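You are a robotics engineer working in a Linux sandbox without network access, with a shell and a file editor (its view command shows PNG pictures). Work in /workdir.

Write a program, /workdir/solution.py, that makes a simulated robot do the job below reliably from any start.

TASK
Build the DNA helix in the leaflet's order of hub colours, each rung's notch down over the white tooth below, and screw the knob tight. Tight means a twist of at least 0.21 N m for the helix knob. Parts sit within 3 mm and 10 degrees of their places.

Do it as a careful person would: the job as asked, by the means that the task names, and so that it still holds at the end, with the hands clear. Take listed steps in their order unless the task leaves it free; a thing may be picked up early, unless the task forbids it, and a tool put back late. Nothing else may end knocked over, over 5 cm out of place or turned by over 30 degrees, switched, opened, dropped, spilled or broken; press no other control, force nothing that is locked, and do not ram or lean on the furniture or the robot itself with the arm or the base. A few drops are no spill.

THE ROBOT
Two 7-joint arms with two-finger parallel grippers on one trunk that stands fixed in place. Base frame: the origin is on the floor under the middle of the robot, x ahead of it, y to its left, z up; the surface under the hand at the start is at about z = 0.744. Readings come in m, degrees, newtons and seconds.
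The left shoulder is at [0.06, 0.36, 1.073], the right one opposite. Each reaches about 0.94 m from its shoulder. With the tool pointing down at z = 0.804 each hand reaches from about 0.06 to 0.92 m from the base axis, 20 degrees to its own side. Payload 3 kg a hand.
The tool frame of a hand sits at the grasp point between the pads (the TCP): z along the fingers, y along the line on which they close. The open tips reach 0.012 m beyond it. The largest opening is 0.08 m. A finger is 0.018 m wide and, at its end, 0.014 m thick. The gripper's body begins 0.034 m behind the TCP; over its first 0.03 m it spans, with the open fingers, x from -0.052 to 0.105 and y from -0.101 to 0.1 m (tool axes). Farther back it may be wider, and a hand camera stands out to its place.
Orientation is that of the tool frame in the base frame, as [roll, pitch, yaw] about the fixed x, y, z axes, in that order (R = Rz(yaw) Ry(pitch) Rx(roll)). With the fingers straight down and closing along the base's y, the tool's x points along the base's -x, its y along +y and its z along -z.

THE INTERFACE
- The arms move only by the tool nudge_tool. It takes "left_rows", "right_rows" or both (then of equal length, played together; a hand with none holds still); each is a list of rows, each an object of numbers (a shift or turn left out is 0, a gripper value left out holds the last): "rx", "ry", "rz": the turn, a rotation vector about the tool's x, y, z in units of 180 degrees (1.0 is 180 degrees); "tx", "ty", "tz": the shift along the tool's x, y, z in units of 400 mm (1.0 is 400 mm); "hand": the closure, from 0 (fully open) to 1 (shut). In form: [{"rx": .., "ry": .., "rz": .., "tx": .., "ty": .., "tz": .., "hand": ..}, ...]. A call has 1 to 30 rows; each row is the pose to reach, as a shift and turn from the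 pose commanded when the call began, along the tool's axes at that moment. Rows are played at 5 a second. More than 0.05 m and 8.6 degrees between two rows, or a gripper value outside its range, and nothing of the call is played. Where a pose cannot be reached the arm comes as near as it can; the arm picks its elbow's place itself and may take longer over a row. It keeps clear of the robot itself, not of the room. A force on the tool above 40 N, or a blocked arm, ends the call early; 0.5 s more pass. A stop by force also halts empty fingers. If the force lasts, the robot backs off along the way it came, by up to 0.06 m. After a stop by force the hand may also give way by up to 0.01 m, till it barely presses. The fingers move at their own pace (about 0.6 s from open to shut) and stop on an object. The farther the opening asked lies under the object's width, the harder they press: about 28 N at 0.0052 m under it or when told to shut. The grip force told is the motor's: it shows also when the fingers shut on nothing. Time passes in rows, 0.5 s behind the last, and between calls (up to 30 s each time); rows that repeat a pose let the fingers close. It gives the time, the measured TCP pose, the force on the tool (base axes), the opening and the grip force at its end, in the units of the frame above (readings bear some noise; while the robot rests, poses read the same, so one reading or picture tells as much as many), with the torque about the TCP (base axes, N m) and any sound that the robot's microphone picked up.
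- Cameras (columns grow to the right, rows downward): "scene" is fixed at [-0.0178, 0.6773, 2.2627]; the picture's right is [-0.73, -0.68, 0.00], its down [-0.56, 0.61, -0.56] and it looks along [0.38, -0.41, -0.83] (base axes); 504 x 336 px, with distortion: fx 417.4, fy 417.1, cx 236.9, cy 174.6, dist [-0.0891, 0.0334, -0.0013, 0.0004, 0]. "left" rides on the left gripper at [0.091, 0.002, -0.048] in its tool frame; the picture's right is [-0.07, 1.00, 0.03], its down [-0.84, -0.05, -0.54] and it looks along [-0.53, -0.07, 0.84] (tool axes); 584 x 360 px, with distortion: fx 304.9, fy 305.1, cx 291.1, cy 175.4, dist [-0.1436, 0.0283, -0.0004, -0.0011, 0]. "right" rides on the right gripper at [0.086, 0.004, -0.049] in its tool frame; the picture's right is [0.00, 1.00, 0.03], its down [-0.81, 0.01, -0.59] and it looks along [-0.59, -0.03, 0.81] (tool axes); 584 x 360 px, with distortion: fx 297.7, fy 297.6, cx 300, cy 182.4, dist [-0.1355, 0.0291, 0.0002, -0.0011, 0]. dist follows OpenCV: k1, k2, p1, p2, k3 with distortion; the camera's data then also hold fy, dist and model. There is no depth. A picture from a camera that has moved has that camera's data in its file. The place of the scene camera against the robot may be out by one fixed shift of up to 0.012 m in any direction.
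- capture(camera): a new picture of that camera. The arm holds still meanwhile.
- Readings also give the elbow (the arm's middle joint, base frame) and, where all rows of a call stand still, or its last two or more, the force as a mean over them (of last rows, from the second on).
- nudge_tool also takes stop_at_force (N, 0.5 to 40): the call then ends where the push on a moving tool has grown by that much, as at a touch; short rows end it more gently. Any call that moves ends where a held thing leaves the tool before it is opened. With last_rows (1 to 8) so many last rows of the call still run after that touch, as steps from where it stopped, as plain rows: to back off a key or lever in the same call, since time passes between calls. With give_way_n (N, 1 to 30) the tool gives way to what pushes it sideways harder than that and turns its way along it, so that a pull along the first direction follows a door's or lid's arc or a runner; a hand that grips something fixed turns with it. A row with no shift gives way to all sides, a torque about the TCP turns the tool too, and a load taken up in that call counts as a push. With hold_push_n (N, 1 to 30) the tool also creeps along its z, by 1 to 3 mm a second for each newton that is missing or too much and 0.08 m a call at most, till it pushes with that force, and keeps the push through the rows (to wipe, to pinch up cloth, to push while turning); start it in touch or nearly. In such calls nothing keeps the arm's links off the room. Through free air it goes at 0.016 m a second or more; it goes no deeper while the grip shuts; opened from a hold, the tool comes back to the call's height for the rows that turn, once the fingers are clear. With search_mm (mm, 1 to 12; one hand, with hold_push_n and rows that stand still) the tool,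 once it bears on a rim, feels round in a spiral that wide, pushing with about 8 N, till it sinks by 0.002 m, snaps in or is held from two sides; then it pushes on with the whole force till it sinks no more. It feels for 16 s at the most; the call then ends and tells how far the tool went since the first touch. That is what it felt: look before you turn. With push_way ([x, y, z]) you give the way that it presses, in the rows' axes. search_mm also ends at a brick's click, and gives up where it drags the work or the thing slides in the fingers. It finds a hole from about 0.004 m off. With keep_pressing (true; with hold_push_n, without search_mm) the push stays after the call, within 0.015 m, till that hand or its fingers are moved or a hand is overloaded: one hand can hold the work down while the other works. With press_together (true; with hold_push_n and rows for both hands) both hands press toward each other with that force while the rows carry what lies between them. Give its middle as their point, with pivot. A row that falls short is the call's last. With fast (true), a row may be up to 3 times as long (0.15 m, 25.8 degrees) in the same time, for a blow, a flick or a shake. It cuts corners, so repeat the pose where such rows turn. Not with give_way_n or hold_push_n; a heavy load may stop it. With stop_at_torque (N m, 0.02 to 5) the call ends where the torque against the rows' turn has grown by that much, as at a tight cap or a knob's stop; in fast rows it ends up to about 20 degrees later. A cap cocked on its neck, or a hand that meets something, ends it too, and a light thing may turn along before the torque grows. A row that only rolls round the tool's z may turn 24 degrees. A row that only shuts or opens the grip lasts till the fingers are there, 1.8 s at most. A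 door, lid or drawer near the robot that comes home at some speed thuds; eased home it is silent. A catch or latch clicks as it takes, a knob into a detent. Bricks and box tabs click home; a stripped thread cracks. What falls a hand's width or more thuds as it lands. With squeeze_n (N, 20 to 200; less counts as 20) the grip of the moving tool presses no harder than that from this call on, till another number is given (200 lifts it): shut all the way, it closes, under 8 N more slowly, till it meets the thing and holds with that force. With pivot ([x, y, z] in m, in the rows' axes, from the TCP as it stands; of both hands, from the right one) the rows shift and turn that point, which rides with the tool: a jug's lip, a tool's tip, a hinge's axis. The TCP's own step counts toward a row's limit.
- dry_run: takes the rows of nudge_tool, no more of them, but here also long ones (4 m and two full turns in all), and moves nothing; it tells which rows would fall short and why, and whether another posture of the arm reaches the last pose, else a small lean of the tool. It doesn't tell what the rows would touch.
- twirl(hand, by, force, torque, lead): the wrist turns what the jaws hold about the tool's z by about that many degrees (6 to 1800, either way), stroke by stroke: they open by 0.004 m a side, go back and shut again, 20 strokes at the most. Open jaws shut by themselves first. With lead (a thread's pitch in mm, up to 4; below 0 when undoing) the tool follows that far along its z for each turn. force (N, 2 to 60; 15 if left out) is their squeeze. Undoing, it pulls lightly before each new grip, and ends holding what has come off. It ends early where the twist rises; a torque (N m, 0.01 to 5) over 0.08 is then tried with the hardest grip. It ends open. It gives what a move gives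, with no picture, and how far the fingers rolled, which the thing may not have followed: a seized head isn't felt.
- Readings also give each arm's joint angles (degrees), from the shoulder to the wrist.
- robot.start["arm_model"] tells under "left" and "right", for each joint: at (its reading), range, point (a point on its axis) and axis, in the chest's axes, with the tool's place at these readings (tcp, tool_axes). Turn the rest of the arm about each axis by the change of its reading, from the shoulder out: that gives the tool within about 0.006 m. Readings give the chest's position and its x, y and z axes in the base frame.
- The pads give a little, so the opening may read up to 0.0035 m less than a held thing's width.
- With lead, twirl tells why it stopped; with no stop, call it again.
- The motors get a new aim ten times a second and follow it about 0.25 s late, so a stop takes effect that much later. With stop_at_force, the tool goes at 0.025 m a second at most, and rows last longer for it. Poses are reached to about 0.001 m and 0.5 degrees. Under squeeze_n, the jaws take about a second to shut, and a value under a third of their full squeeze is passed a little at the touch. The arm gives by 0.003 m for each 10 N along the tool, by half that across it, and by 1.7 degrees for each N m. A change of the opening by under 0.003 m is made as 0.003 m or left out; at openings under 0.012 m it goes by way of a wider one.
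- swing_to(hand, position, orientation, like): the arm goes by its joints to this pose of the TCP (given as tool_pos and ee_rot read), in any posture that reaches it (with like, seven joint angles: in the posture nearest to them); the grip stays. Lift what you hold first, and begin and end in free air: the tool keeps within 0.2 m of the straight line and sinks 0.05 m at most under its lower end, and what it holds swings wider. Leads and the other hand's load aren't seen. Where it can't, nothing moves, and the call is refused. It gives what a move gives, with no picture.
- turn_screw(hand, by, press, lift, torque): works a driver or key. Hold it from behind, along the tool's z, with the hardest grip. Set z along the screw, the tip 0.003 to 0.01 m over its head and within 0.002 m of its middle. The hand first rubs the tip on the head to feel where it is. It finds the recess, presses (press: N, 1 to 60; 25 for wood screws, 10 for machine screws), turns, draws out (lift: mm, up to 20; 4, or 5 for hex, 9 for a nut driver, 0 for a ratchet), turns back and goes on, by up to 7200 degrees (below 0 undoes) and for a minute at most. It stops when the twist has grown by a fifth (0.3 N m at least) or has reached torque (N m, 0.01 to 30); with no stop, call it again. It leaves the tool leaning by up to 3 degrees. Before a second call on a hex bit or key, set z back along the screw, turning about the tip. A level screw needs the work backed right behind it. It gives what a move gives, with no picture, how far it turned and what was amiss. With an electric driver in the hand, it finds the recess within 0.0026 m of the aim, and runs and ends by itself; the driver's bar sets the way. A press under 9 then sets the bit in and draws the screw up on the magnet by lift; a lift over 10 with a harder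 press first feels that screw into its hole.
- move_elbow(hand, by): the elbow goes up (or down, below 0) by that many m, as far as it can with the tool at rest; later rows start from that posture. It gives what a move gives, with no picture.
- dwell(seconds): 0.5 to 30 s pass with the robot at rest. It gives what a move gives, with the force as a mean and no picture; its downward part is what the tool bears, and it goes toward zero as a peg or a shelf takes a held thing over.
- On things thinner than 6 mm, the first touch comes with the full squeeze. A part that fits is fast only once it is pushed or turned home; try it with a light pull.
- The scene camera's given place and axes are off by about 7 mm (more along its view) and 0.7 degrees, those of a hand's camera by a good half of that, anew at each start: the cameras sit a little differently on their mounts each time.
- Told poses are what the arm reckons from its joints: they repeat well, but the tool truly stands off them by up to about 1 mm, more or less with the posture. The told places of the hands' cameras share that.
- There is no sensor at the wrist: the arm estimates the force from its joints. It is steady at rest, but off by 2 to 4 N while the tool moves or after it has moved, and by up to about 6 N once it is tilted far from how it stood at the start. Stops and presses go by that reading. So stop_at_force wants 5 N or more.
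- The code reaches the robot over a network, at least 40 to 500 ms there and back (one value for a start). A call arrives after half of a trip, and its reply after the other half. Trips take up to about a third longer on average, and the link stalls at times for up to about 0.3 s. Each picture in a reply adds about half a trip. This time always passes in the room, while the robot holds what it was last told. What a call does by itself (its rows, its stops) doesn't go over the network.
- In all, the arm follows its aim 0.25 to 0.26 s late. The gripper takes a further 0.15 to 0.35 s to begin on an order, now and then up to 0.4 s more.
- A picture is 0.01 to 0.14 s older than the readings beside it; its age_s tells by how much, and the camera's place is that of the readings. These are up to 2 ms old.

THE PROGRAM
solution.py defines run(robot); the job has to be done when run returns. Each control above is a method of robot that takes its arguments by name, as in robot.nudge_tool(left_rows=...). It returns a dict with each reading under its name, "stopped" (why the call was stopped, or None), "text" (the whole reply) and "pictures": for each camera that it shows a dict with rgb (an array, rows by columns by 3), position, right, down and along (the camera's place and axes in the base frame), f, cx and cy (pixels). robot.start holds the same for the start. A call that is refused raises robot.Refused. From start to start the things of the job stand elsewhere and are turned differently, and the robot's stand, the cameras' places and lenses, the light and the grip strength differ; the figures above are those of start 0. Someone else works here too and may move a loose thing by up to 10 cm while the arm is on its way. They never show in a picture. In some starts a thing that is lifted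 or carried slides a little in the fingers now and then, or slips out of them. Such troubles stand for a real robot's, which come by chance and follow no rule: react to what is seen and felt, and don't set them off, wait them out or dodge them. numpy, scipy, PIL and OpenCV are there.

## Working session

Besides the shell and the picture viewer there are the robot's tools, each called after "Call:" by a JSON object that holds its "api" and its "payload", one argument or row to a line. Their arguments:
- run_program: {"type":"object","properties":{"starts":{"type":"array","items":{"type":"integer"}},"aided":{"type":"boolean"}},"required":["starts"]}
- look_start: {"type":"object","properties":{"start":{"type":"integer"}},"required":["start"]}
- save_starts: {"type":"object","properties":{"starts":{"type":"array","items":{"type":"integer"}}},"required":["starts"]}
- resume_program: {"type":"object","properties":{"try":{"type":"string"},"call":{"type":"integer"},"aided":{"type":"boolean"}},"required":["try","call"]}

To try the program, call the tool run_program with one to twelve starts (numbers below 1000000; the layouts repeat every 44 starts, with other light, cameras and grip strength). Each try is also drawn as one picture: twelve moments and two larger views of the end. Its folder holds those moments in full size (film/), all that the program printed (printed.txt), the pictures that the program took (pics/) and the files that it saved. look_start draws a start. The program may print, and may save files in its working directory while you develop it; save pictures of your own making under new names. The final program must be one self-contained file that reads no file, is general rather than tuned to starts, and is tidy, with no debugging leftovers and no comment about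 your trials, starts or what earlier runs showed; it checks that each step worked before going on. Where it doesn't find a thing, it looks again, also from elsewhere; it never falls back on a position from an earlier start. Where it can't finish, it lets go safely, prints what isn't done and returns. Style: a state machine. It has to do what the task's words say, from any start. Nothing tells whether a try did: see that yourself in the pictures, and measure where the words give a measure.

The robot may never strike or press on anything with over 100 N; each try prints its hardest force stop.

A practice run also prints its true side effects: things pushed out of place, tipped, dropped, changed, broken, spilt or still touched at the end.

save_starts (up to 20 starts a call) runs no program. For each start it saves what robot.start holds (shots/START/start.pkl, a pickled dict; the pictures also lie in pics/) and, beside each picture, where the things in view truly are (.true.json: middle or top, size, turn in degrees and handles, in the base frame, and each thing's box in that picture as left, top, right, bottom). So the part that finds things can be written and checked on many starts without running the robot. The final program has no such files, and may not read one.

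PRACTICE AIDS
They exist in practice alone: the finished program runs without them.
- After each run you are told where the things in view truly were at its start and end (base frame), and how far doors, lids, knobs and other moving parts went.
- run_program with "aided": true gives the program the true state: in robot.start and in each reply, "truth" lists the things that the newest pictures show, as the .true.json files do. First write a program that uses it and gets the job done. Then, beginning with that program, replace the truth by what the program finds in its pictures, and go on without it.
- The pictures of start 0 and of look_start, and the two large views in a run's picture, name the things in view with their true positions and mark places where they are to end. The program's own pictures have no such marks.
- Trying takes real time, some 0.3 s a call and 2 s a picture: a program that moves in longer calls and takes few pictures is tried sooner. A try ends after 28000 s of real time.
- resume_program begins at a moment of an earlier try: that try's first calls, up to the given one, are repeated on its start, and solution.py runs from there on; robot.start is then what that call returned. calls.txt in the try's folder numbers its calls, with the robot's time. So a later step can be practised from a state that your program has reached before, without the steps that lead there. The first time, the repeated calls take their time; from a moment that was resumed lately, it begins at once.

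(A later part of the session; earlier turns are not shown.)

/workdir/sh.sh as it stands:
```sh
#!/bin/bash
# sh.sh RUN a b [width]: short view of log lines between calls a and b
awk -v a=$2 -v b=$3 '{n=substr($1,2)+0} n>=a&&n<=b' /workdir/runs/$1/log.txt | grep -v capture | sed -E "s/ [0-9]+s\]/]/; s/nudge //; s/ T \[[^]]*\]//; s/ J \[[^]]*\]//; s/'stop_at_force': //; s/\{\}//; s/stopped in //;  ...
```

```bash
cd /workdir; grep -E "\] (lies|righting|DROP|pick |EXC|stock)" runs/028_start42/log.txt | sed -E 's/ [0-9]+s\]/]/; s/  +/ /g; s/, /,/g; s/ z \[.*//; s/np.float64//g; s/0 rungs.*knob//' | cut -c1-120
```

```text
[694] lies 3 0.92 0.0 0 [ 0.5729 -0.0338 0.7404] [0.573,-0.034,0.75] yaw -28.0 tilt 0
[704] pick True right w 0.031 tilt 0.0 op 0.05 cost 0.0 true [0.573,-0.034,0.8] yaw -28.0 tilt 1
[713] DROP 0 0.03
[732] stock True  [ 0.546 -0.0475 0.7404] true [0.546,-0.048,0.75] yaw -75.0 tilt 0
[743] lies 3 0.84 0.0 -5 [ 0.5456 -0.0482 0.7404] [0.546,-0.048,0.75] yaw -75.0 tilt 0
[754] pick True right w 0.031 tilt 0.0 op 0.05 cost 0.0 true [0.546,-0.049,0.801] yaw -76.0 tilt 0
[761] DROP 0 0.0
[780] stock True  [0.5538 0.002 0.7404] true [0.554,0.008,0.75] yaw 175.0 tilt 180
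[790] lies 3 0.7 180.0 0 [0.5536 0.0086 0.7404] [0.554,0.008,0.75] yaw 175.0 tilt 180
[790] righting ('left',-45.0,(25.0),(110.0))
[803] pick True left w 0.031 tilt 135.0 op 0.045 cost 0.0 true [0.554,0.008,0.8] yaw 175.0 tilt 180
[822] lies 3 0.67 90.0 -45 [ 0.5145 -0.1071 0.7404] [0.512,-0.105,0.755] yaw 43.0 tilt 84
[822] righting ('right',-53.0,(27.0),(10.0))
[827] pick False right w 0.031 tilt 37.0 op 0.045 cost 0.0 true [0.512,-0.105,0.755] yaw 43.0 tilt 84
[846] stock True  [ 0.5135 -0.107 0.7404] true [0.512,-0.105,0.755] yaw 43.0 tilt 84
[857] lies 3 0.67 90.0 -46 [ 0.5145 -0.107 0.7404] [0.512,-0.105,0.755] yaw 43.0 tilt 84
[857] righting ('right',-53.0,(27.0),(10.0))
[863] pick False right w 0.031 tilt 37.0 op 0.045 cost 0.0 true [0.512,-0.105,0.755] yaw 43.0 tilt 84
[880] stock True  [ 0.5137 -0.1071 0.7404] true [0.512,-0.105,0.755] yaw 43.0 tilt 84
[891] lies 3 0.68 90.0 -46 [ 0.5143 -0.1071 0.7404] [0.512,-0.105,0.755] yaw 43.0 tilt 84
[891] righting ('right',-53.0,(27.0),(10.0))
[897] pick False right w 0.031 tilt 37.0 op 0.045 cost 0.0 true [0.512,-0.105,0.755] yaw 43.0 tilt 84
[914] stock True  [ 0.5136 -0.107 0.7404] true [0.512,-0.105,0.755] yaw 43.0 tilt 84
[925] lies 3 0.67 90.0 -46 [ 0.5145 -0.1072 0.7404] [0.512,-0.105,0.755] yaw 43.0 tilt 84
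[925] righting ('right',-53.0,(27.0),(10.0))
[931] pick False right w 0.031 tilt 37.0 op 0.045 cost 0.0 true [0.512,-0.105,0.755] yaw 43.0 tilt 84
[948] stock True  [ 0.5138 -0.1069 0.7404] true [0.512,-0.105,0.755] yaw 43.0 tilt 84
[959] lies 3 0.69 90.0 -45 [ 0.5145 -0.1071 0.7404] [0.512,-0.105,0.755] yaw 43.0 tilt 84
[959] righting ('right',-53.0,(27.0),(10.0))
[965] pick False right w 0.031 tilt 37.0 op 0.045 cost 0.0 true [0.512,-0.105,0.755] yaw 43.0 tilt 84
[982] stock True  [ 0.5138 -0.1072 0.7404] true [0.512,-0.105,0.755] yaw 43.0 tilt 84
[993] lies 3 0.66 90.0 -46 [ 0.5145 -0.1069 0.7404] [0.512,-0.105,0.755] yaw 43.0 tilt 84
[993] righting ('right',-53.0,(27.0),(10.0))
[999] pick False right w 0.031 tilt 37.0 op 0.045 cost 0.0 true [0.512,-0.105,0.755] yaw 43.0 tilt 84
[1016] stock True  [ 0.5137 -0.107 0.7404] true [0.512,-0.105,0.755] yaw 43.0 tilt 84
[1027] lies 3 0.71 90.0 -46 [ 0.5145 -0.1072 0.7404] [0.512,-0.105,0.755] yaw 43.0 tilt 84
[1027] righting ('right',-53.0,(27.0),(10.0))
[1033] pick False right w 0.031 tilt 37.0 op 0.045 cost 0.0 true [0.512,-0.105,0.755] yaw 43.0 tilt 84
[1050] stock True  [ 0.5138 -0.1068 0.7404] true [0.512,-0.105,0.755] yaw 43.0 tilt 84
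[1061] lies 3 0.68 90.0 -46 [ 0.5145 -0.1069 0.7404] [0.512,-0.105,0.755] yaw 43.0 tilt 84
[1061] righting ('right',-53.0,(27.0),(10.0))
[1067] pick False right w 0.031 tilt 37.0 op 0.045 cost 0.0 true [0.512,-0.105,0.755] yaw 43.0 tilt 84
[1084] stock True  [ 0.5137 -0.1072 0.7404] true [0.512,-0.105,0.755] yaw 43.0 tilt 84
[1095] lies 3 0.67 90.0 -46 [ 0.5144 -0.107 0.7404] [0.512,-0.105,0.755] yaw 43.0 tilt 84
[1095] righting ('right',-53.0,(27.0),(10.0))
[1101] pick False right w 0.031 tilt 37.0 op 0.045 cost 0.0 true [0.512,-0.105,0.755] yaw 43.0 tilt 84
[1118] stock True  [ 0.5139 -0.1072 0.7404] true [0.512,-0.105,0.755] yaw 43.0 tilt 84
[1129] lies 3 0.64 90.0 -46 [ 0.5144 -0.1071 0.7404] [0.512,-0.105,0.755] yaw 43.0 tilt 84
[1129] righting ('right',-53.0,(27.0),(10.0))
[1135] pick False right w 0.031 tilt 37.0 op 0.045 cost 0.0 true [0.512,-0.105,0.755] yaw 43.0 tilt 84
[1152] stock True  [ 0.5136 -0.1072 0.7404] true [0.512,-0.105,0.755] yaw 43.0 tilt 84
[1163] lies 3 0.7 90.0 -46 [ 0.5144 -0.107 0.7404] [0.512,-0.105,0.755] yaw 43.0 tilt 84
[1163] righting ('right',-53.0,(27.0),(10.0))
[1169] pick False right w 0.031 tilt 37.0 op 0.045 cost 0.0 true [0.512,-0.105,0.755] yaw 43.0 tilt 84
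[1186] stock True  [ 0.5138 -0.1068 0.7404] true [0.512,-0.105,0.755] yaw 43.0 tilt 84
[1197] lies 3 0.7 90.0 -46 [ 0.5145 -0.1071 0.7404] [0.512,-0.105,0.755] yaw 43.0 tilt 84
[1197] righting ('right',-53.0,(27.0),(10.0))
[1203] pick False right w 0.031 tilt 37.0 op 0.045 cost 0.0 true [0.512,-0.105,0.755] yaw 43.0 tilt 84
[1220] stock True  [ 0.5136 -0.1072 0.7404] true [0.512,-0.105,0.755] yaw 43.0 tilt 84
[1231] lies 3 0.66 90.0 -46 [ 0.5144 -0.1071 0.7404] [0.512,-0.105,0.755] yaw 43.0 tilt 84
[1231] righting ('right',-53.0,(27.0),(10.0))
[1237] pick False right w 0.031 tilt 37.0 op 0.045 cost 0.0 true [0.512,-0.105,0.755] yaw 43.0 tilt 84
[1254] stock True  [ 0.5136 -0.107 0.7404] true [0.512,-0.105,0.755] yaw 43.0 tilt 84
[1265] lies 3 0.65 90.0 -46 [ 0.5143 -0.1072 0.7404] [0.512,-0.105,0.755] yaw 43.0 tilt 84
[1265] righting ('right',-53.0,(27.0),(10.0))
[1271] pick False right w 0.031 tilt 37.0 op 0.045 cost 0.0 true [0.512,-0.105,0.755] yaw 43.0 tilt 84
[1288] stock True  [ 0.5136 -0.1072 0.7404] true [0.512,-0.105,0.755] yaw 43.0 tilt 84
[1299] lies 3 0.67 90.0 -46 [ 0.5144 -0.107 0.7404] [0.512,-0.105,0.755] yaw 43.0 tilt 84
[1299] righting ('right',-53.0,(27.0),(10.0))
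[1305] pick False right w 0.031 tilt 37.0 op 0.045 cost 0.0 true [0.512,-0.105,0.755] yaw 43.0 tilt 84
[1322] stock True  [ 0.5139 -0.1074 0.7404] true [0.512,-0.105,0.755] yaw 43.0 tilt 84
[1333] lies 3 0.65 90.0 -46 [ 0.5144 -0.1069 0.7404] [0.512,-0.105,0.755] yaw 43.0 tilt 84
[1333] righting ('right',-53.0,(27.0),(10.0))
[1339] pick False right w 0.031 tilt 37.0 op 0.045 cost 0.0 true [0.512,-0.105,0.755] yaw 43.0 tilt 84
[1356] stock True  [ 0.5138 -0.1073 0.7404] true [0.512,-0.105,0.755] yaw 43.0 tilt 84
[1367] lies 3 0.67 90.0 -45 [ 0.5143 -0.1069 0.7404] [0.512,-0.105,0.755] yaw 43.0 tilt 84
[1367] righting ('right',-53.0,(27.0),(10.0))
[1373] pick False right w 0.031 tilt 37.0 op 0.045 cost 0.0 true [0.512,-0.105,0.755] yaw 43.0 tilt 84
[1390] stock True  [ 0.5138 -0.1073 0.7404] true [0.512,-0.105,0.755] yaw 43.0 tilt 84
[1401] lies 3 0.66 90.0 -46 [ 0.5145 -0.1072 0.7404] [0.512,-0.105,0.755] yaw 43.0 tilt 84
[1401] righting ('right',-53.0,(27.0),(10.0))
[1407] pick False right w 0.031 tilt 37.0 op 0.045 cost 0.0 true [0.512,-0.105,0.755] yaw 43.0 tilt 84
[1424] stock True  [ 0.5138 -0.1069 0.7404] true [0.512,-0.105,0.755] yaw 43.0 tilt 84
[1435] lies 3 0.68 90.0 -46 [ 0.5145 -0.1069 0.7404] [0.512,-0.105,0.755] yaw 43.0 tilt 84
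[1435] righting ('right',-53.0,(27.0),(10.0))
[1441] pick False right w 0.031 tilt 37.0 op 0.045 cost 0.0 true [0.512,-0.105,0.755] yaw 43.0 tilt 84
[1458] stock True  [ 0.5138 -0.1072 0.7404] true [0.512,-0.105,0.755] yaw 43.0 tilt 84
[1469] lies 3 0.66 90.0 -46 [ 0.5143 -0.1071 0.7404] [0.512,-0.105,0.755] yaw 43.0 tilt 84
[1469] righting ('right',-53.0,(27.0),(10.0))
[1475] pick False right w 0.031 tilt 37.0 op 0.045 cost 0.0 true [0.512,-0.105,0.755] yaw 43.0 tilt 84
[1492] stock True  [ 0.5138 -0.1072 0.7404] true [0.512,-0.105,0.755] yaw 43.0 tilt 84
[1503] lies 3 0.69 90.0 -46 [ 0.5143 -0.107 0.7404] [0.512,-0.105,0.755] yaw 43.0 tilt 84
[1503] righting ('right',-53.0,(27.0),(10.0))
[1509] pick False right w 0.031 tilt 37.0 op 0.045 cost 0.0 true [0.512,-0.105,0.755] yaw 43.0 tilt 84
[1526] stock True  [ 0.5136 -0.1071 0.7404] true [0.512,-0.105,0.755] yaw 43.0 tilt 84
[1537] lies 3 0.68 90.0 -46 [ 0.5145 -0.1072 0.7404] [0.512,-0.105,0.755] yaw 43.0 tilt 84
[1537] righting ('right',-53.0,(27.0),(10.0))
[1543] pick False right w 0.031 tilt 37.0 op 0.045 cost 0.0 true [0.512,-0.105,0.755] yaw 43.0 tilt 84
[1560] stock True  [ 0.5135 -0.1069 0.7404] true [0.512,-0.105,0.755] yaw 43.0 tilt 84
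[1571] lies 3 0.7 90.0 -46 [ 0.5144 -0.1072 0.7404] [0.512,-0.105,0.755] yaw 43.0 tilt 84
[1571] righting ('right',-53.0,(27.0),(10.0))
[1577] pick False right w 0.031 tilt 37.0 op 0.045 cost 0.0 true [0.512,-0.105,0.755] yaw 43.0 tilt 84
[1594] stock True  [ 0.5137 -0.107 0.7404] true [0.512,-0.105,0.755] yaw 43.0 tilt 84
[1605] lies 3 0.7 90.0 -46 [ 0.5145 -0.1071 0.7404] [0.512,-0.105,0.755] yaw 43.0 tilt 84
[1605] righting ('right',-53.0,(27.0),(10.0))
[1611] pick False right w 0.031 tilt 37.0 op 0.045 cost 0.0 true [0.512,-0.105,0.755] yaw 43.0 tilt 84
[1628] stock True  [ 0.5138 -0.1072 0.7404] true [0.512,-0.105,0.755] yaw 43.0 tilt 84
[1639] lies 3 0.69 90.0 -45 [ 0.5145 -0.107 0.7404] [0.512,-0.105,0.755] yaw 43.0 tilt 84
[1639] righting ('right',-53.0,(27.0),(10.0))
[1645] pick False right w 0.031 tilt 37.0 op 0.045 cost 0.0 true [0.512,-0.105,0.755] yaw 43.0 tilt 84
[1662] stock True  [ 0.5138 -0.1071 0.7404] true [0.512,-0.105,0.755] yaw 43.0 tilt 84
[1673] lies 3 0.71 90.0 -45 [ 0.5143 -0.107 0.7404] [0.512,-0.105,0.755] yaw 43.0 tilt 84
[1673] righting ('right',-53.0,(27.0),(10.0))
[1679] pick False right w 0.031 tilt 37.0 op 0.045 cost 0.0 true [0.512,-0.105,0.755] yaw 43.0 tilt 84
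[1696] stock True  [ 0.5137 -0.1071 0.7404] true [0.512,-0.105,0.755] yaw 43.0 tilt 84
[1707] lies 3 0.66 90.0 -46 [ 0.5144 -0.107 0.7404] [0.512,-0.105,0.755] yaw 43.0 tilt 84
[1707] righting ('right',-53.0,(27.0),(10.0))
[1713] pick False right w 0.031 tilt 37.0 op 0.045 cost 0.0 true [0.512,-0.105,0.755] yaw 43.0 tilt 84
[1730] stock True  [ 0.5139 -0.107 0.7404] true [0.512,-0.105,0.755] yaw 43.0 tilt 84
[1741] lies 3 0.7 90.0 -46 [ 0.5144 -0.107 0.7404] [0.512,-0.105,0.755] yaw 43.0 tilt 84
[1741] righting ('right',-53.0,(27.0),(10.0))
[1747] pick False right w 0.031 tilt 37.0 op 0.045 cost 0.0 true [0.512,-0.105,0.755] yaw 43.0 tilt 84
[1764] stock True  [ 0.5139 -0.1071 0.7404] true [0.512,-0.105,0.755] yaw 43.0 tilt 84
[1775] lies 3 0.68 90.0 -46 [ 0.5143 -0.1071 0.7404] [0.512,-0.105,0.755] yaw 43.0 tilt 84
[1775] righting ('right',-53.0,(27.0),(10.0))
[1781] pick False right w 0.031 tilt 37.0 op 0.045 cost 0.0 true [0.512,-0.105,0.755] yaw 43.0 tilt 84
[1798] stock True  [ 0.5138 -0.1073 0.7404] true [0.512,-0.105,0.755] yaw 43.0 tilt 84
[1809] lies 3 0.66 90.0 -46 [ 0.5145 -0.1072 0.7404] [0.512,-0.105,0.755] yaw 43.0 tilt 84
[1809] righting ('right',-53.0,(27.0),(10.0))
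[1815] pick False right w 0.031 tilt 37.0 op 0.045 cost 0.0 true [0.512,-0.105,0.755] yaw 43.0 tilt 84
[1832] stock True  [ 0.5135 -0.107 0.7404] true [0.512,-0.105,0.755] yaw 43.0 tilt 84
[1843] lies 3 0.64 90.0 -46 [ 0.5145 -0.107 0.7404] [0.512,-0.105,0.755] yaw 43.0 tilt 84
[1843] righting ('right',-53.0,(27.0),(10.0))
[1849] pick False right w 0.031 tilt 37.0 op 0.045 cost 0.0 true [0.512,-0.105,0.755] yaw 43.0 tilt 84
[1866] stock True  [ 0.5135 -0.1072 0.7404] true [0.512,-0.105,0.755] yaw 43.0 tilt 84
[1877] lies 3 0.68 90.0 -46 [ 0.5144 -0.1073 0.7404] [0.512,-0.105,0.755] yaw 43.0 tilt 84
[1877] righting ('right',-53.0,(27.0),(10.0))
[1883] pick False right w 0.031 tilt 37.0 op 0.045 cost 0.0 true [0.512,-0.105,0.755] yaw 43.0 tilt 84
[1900] stock True  [ 0.514 -0.1074 0.7404] true [0.512,-0.105,0.755] yaw 43.0 tilt 84
[1911] lies 3 0.7 90.0 -46 [ 0.5144 -0.1071 0.7404] [0.512,-0.105,0.755] yaw 43.0 tilt 84
[1911] righting ('right',-53.0,(27.0),(10.0))
[1917] pick False right w 0.031 tilt 37.0 op 0.045 cost 0.0 true [0.512,-0.105,0.755] yaw 43.0 tilt 84
[1934] stock True  [ 0.5136 -0.1069 0.7404] true [0.512,-0.105,0.755] yaw 43.0 tilt 84
[1945] lies 3 0.65 90.0 -46 [ 0.5142 -0.1073 0.7404] [0.512,-0.105,0.755] yaw 43.0 tilt 84
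[1945] righting ('right',-53.0,(27.0),(10.0))
[1951] pick False right w 0.031 tilt 37.0 op 0.045 cost 0.0 true [0.512,-0.105,0.755] yaw 43.0 tilt 84
[1968] stock True  [ 0.5138 -0.1071 0.7404] true [0.512,-0.105,0.755] yaw 43.0 tilt 84
[1979] lies 3 0.66 90.0 -46 [ 0.5144 -0.1071 0.7404] [0.512,-0.105,0.755] yaw 43.0 tilt 84
[1979] righting ('right',-53.0,(27.0),(10.0))
[1985] pick False right w 0.031 tilt 37.0 op 0.045 cost 0.0 true [0.512,-0.105,0.755] yaw 43.0 tilt 84
[2002] stock True  [ 0.5138 -0.1072 0.7404] true [0.512,-0.105,0.755] yaw 43.0 tilt 84
[2013] lies 3 0.67 90.0 -46 [ 0.5146 -0.1072 0.7404] [0.512,-0.105,0.755] yaw 43.0 tilt 84
[2013] righting ('right',-53.0,(27.0),(10.0))
[2019] pick False right w 0.031 tilt 37.0 op 0.045 cost 0.0 true [0.512,-0.105,0.755] yaw 43.0 tilt 84
[2036] stock True  [ 0.5139 -0.1072 0.7404] true [0.512,-0.105,0.755] yaw 43.0 tilt 84
[2047] lies 3 0.64 90.0 -46 [ 0.5144 -0.1072 0.7404] [0.512,-0.105,0.755] yaw 43.0 tilt 84
[2047] righting ('right',-53.0,(27.0),(10.0))
[2053] pick False right w 0.031 tilt 37.0 op 0.045 cost 0.0 true [0.512,-0.105,0.755] yaw 43.0 tilt 84
[2070] stock True  [ 0.5139 -0.1073 0.7404] true [0.512,-0.105,0.755] yaw 43.0 tilt 84
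[2081] lies 3 0.66 90.0 -46 [ 0.5143 -0.1071 0.7404] [0.512,-0.105,0.755] yaw 43.0 tilt 84
[2081] righting ('right',-53.0,(27.0),(10.0))
[2087] pick False right w 0.031 tilt 37.0 op 0.045 cost 0.0 true [0.512,-0.105,0.755] yaw 43.0 tilt 84
[2104] stock True  [ 0.5137 -0.1073 0.7404] true [0.512,-0.105,0.755] yaw 43.0 tilt 84
[2115] lies 3 0.65 90.0 -46 [ 0.5145 -0.1071 0.7404] [0.512,-0.105,0.755] yaw 43.0 tilt 84
[2115] righting ('right',-53.0,(27.0),(10.0))
[2121] pick False right w 0.031 tilt 37.0 op 0.045 cost 0.0 true [0.512,-0.105,0.755] yaw 43.0 tilt 84
[2138] stock True  [ 0.5138 -0.1069 0.7404] true [0.512,-0.105,0.755] yaw 43.0 tilt 84
[2149] lies 3 0.66 90.0 -46 [ 0.5144 -0.1071 0.7404] [0.512,-0.105,0.755] yaw 43.0 tilt 84
[2149] righting ('right',-53.0,(27.0),(10.0))
[2155] pick False right w 0.031 tilt 37.0 op 0.045 cost 0.0 true [0.512,-0.105,0.755] yaw 43.0 tilt 84
[2172] stock True  [ 0.5138 -0.1074 0.7404] true [0.512,-0.105,0.755] yaw 43.0 tilt 84
[2183] lies 3 0.65 90.0 -46 [ 0.5146 -0.1072 0.7404] [0.512,-0.105,0.755] yaw 43.0 tilt 84
[2183] righting ('right',-53.0,(27.0),(10.0))
[2189] pick False right w 0.031 tilt 37.0 op 0.045 cost 0.0 true [0.512,-0.105,0.755] yaw 43.0 tilt 84
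[2206] stock True  [ 0.5137 -0.1074 0.7404] true [0.512,-0.105,0.755] yaw 43.0 tilt 84
[2217] lies 3 0.64 90.0 -46 [ 0.5145 -0.1072 0.7404] [0.512,-0.105,0.755] yaw 43.0 tilt 84
[2217] righting ('right',-53.0,(27.0),(10.0))
[2223] pick False right w 0.031 tilt 37.0 op 0.045 cost 0.0 true [0.512,-0.105,0.755] yaw 43.0 tilt 84
```

```bash
cd /workdir && ls && wc -l src/*.py && cat mk.sh && cat res.py && ./sh.sh 028_start42 805 830
```

```text
__pycache__
base.py
dev.py
e1.py
ed.py
lg.py
lp.sh
mk.sh
mont.py
off.py
pics
res.py
runs
sh.sh
shots
sj.sh
solution.py
src
start0
summ.py
tmp
tools.py
up.py
vt.py
   161 src/p1_geometry.py
   592 src/p2_vision.py
   475 src/p3_motion.py
   869 src/p4_job.py
  2097 total
#!/bin/bash
# mk.sh [dev] : builds solution.py
cd /workdir; cat src/p1_*.py src/p2_*.py src/p3_*.py src/p4_*.py > solution.py
if [ "$1" = dev ]; then cat dev.py >> solution.py; [ -n "$2" ] && cat "$2" >> solution.py; fi
python -m py_compile solution.py && wc -l solution.py
# res.py RUN CALL STATE [extra.py]: builds a dev solution.py that goes on from a pickled state
import sys,subprocess,glob
run,call,state=sys.argv[1],int(sys.argv[2]),sys.argv[3]
import os; at=int(os.environ.get("AT",call)); f=glob.glob(f"/workdir/runs/{run}*/st_{call:04d}_{state}.pkl")[0]; call=at
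blob=open(f,'rb').read()
src=open('/workdir/off.py').read(); dec=src[src.index('def _dec'):src.index('def load_job')]
code=dec+f'''
_BLOB={blob!r}
def _resumed(robot):
    d = pickle.loads(_BLOB); _T['n'] = {call}; _T['truth'] = d['truth']
    arms = [Arm.__new__(Arm), Arm.__new__(Arm)]; readings = dict(d['readings']); readings.update({{k: v for k, v in robot.start.items() if k.startswith(('left_', 'right_', 'chest'))}})
    for a, s in zip(arms, d['arms']):
        a.__dict__.update({{k: _dec(v, arms) for k, v in s.items()}}); a.readings = readings; a.robot = robot
    real = Crew.__init__; Crew.__init__ = lambda s, r: None
    job = Job(robot); Crew.__init__ = real
    job.__dict__.update({{k: _dec(v, arms) for k, v in d['job'].items()}}); job.arms = arms
    return job
def _go(job): job.run(State['{state.upper()}'])
def _run(robot): _go(_resumed(robot))
'''
if len(sys.argv)>4: code+=open(sys.argv[4]).read()
open('/workdir/tmp/extra.py','w').write(code)
subprocess.run(['/workdir/mk.sh','dev','/workdir/tmp/extra.py'])
print(f.split('/')[3],call)
[805] l 4 [0.5168,-0.1004,0.7747] [-179.9,25.0,135.1] F [-0.2,2.0,0.4] op 0.031 
[806] l 12 {6.0} [0.517,-0.1005,0.76] [-179.9,25.0,135.1] F [-0.6,1.4,2.9] op 0.031 
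[807] l 1 [0.5169,-0.1005,0.7599] [-179.9,25.0,135.1] F [-0.7,1.5,2.7] op 0.0451 
[808] l 1 [0.517,-0.1005,0.76] [-179.9,25.0,135.1] F [-0.6,1.3,2.6] op 0.0451 
[809] l 6 [0.5169,-0.1008,0.8097] [-179.9,25.0,135.1] F [-0.5,1.8,0.4] op 0.0451 
[809] STATE fetch level 10
[810] l 17 [0.3781,0.4497,1.0688] [-179.7,0.3,180.0] F [0.6,0.2,2.5] op 0.0451 
[811] move_ l 0 {'hand': 'left','by': 0.3} [0.3786,0.4498,1.0689] [-179.7,0.2,180.0] F [-0.8,2.5,1.8] op 0.0451 
[812] r 11 [0.4762,-0.1324,0.8576] [179.9,22.1,-151.5] F [-2.3,1.4,0.9] op 0.0801 
[813] r 1 [0.4763,-0.1325,0.8574] [179.9,22.1,-151.6] F [-1.9,1.3,1.1] op 0.0801 
[815] r 9 [0.477,-0.0789,0.8577] [179.9,22.1,148.7] F [-1.2,0.8,1.3] op 0.0801 
[816] move_ r 0 {'hand': 'right','by': 0.3} [0.4774,-0.0788,0.8571] [179.9,22.1,148.7] F [-1.4,0.2,-0.7] op 0.0801 
[817] r 1 [0.4773,-0.0787,0.857] [179.9,22.1,148.7] F [-1.6,0.6,-0.9] op 0.0801 
[819] r 17 [0.5216,-0.1591,0.8582] [-179.8,22.0,-91.4] F [-0.7,2.7,1.0] op 0.0801 
[820] move_ r 0 {'hand': 'right','by': 0.3} [0.5219,-0.1594,0.8572] [-180.0,21.9,-91.4] F [-1.5,2.0,0.7] op 0.0801 
[821] r 1 [0.5218,-0.1596,0.857] [-180.0,21.8,-91.4] F [-1.5,2.1,0.9] op 0.0801 
[822] lies 3 0.67 90.0 -45 [ 0.5145 -0.1071 0.7404] [0.512,-0.105,0.755] yaw 43.0 tilt 84 z [0.733,0.777]
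[822] close [ 0.5145 -0.1071 0.7404] -45.4 true [0.512,-0.105,0.755] yaw 43.0 tilt 84 z [0.733,0.777]
[822] righting ('right',-53.0,np.float64(27.0),np.float64(10.0))
[823] r 1 [0.5218,-0.1595,0.857] [-180.0,21.8,-91.4] F [-1.7,1.9,1.0] op 0.0451 
[824] r 1 [0.5218,-0.1595,0.857] [-180.0,21.8,-91.4] F [-1.7,1.9,0.8] op 0.0451 
[825] r 22 [0.515,-0.1072,0.8117] [180.0,-53.1,134.5] F [1.6,-0.6,-0.6] op 0.0451 
[826] r 1 [0.515,-0.1072,0.8117] [-180.0,-53.1,134.6] F [1.7,-0.4,-0.6] op 0.0451 
[827] fit pick_up d [-4.3 0.1 0. ] [ 0. -0. -0.] sup 0.65 75 | at [ 0.5047 -0.0971 0.7593] -135.4 true [0.512,-0.105,0.755] yaw 43.0 tilt 84 z [0.733,
[827] pick False right w 0.031 tilt 37.0 op 0.045 cost 0.0 true [0.512,-0.105,0.755] yaw 43.0 tilt 84 z [0.733,0.777]
[827] PRINT FETCH: the knob did not come into the hand
[827] STATE recover level 10
[828] l 2 {8.0} [0.3786,0.4497,1.0693] [-179.7,0.2,180.0] F [1.0,1.1,1.4] op 0.0451 
[829] r 2 {8.0} [0.515,-0.1072,0.8117] [-180.0,-53.1,134.6] F [1.6,-0.3,-0.7] op 0.0451 
[830] r 13 [0.3786,-0.4493,1.071] [-179.9,0.1,179.8] F [-0.9,1.0,0.1] op 0.0451 
[830] STATE survey level 10
```

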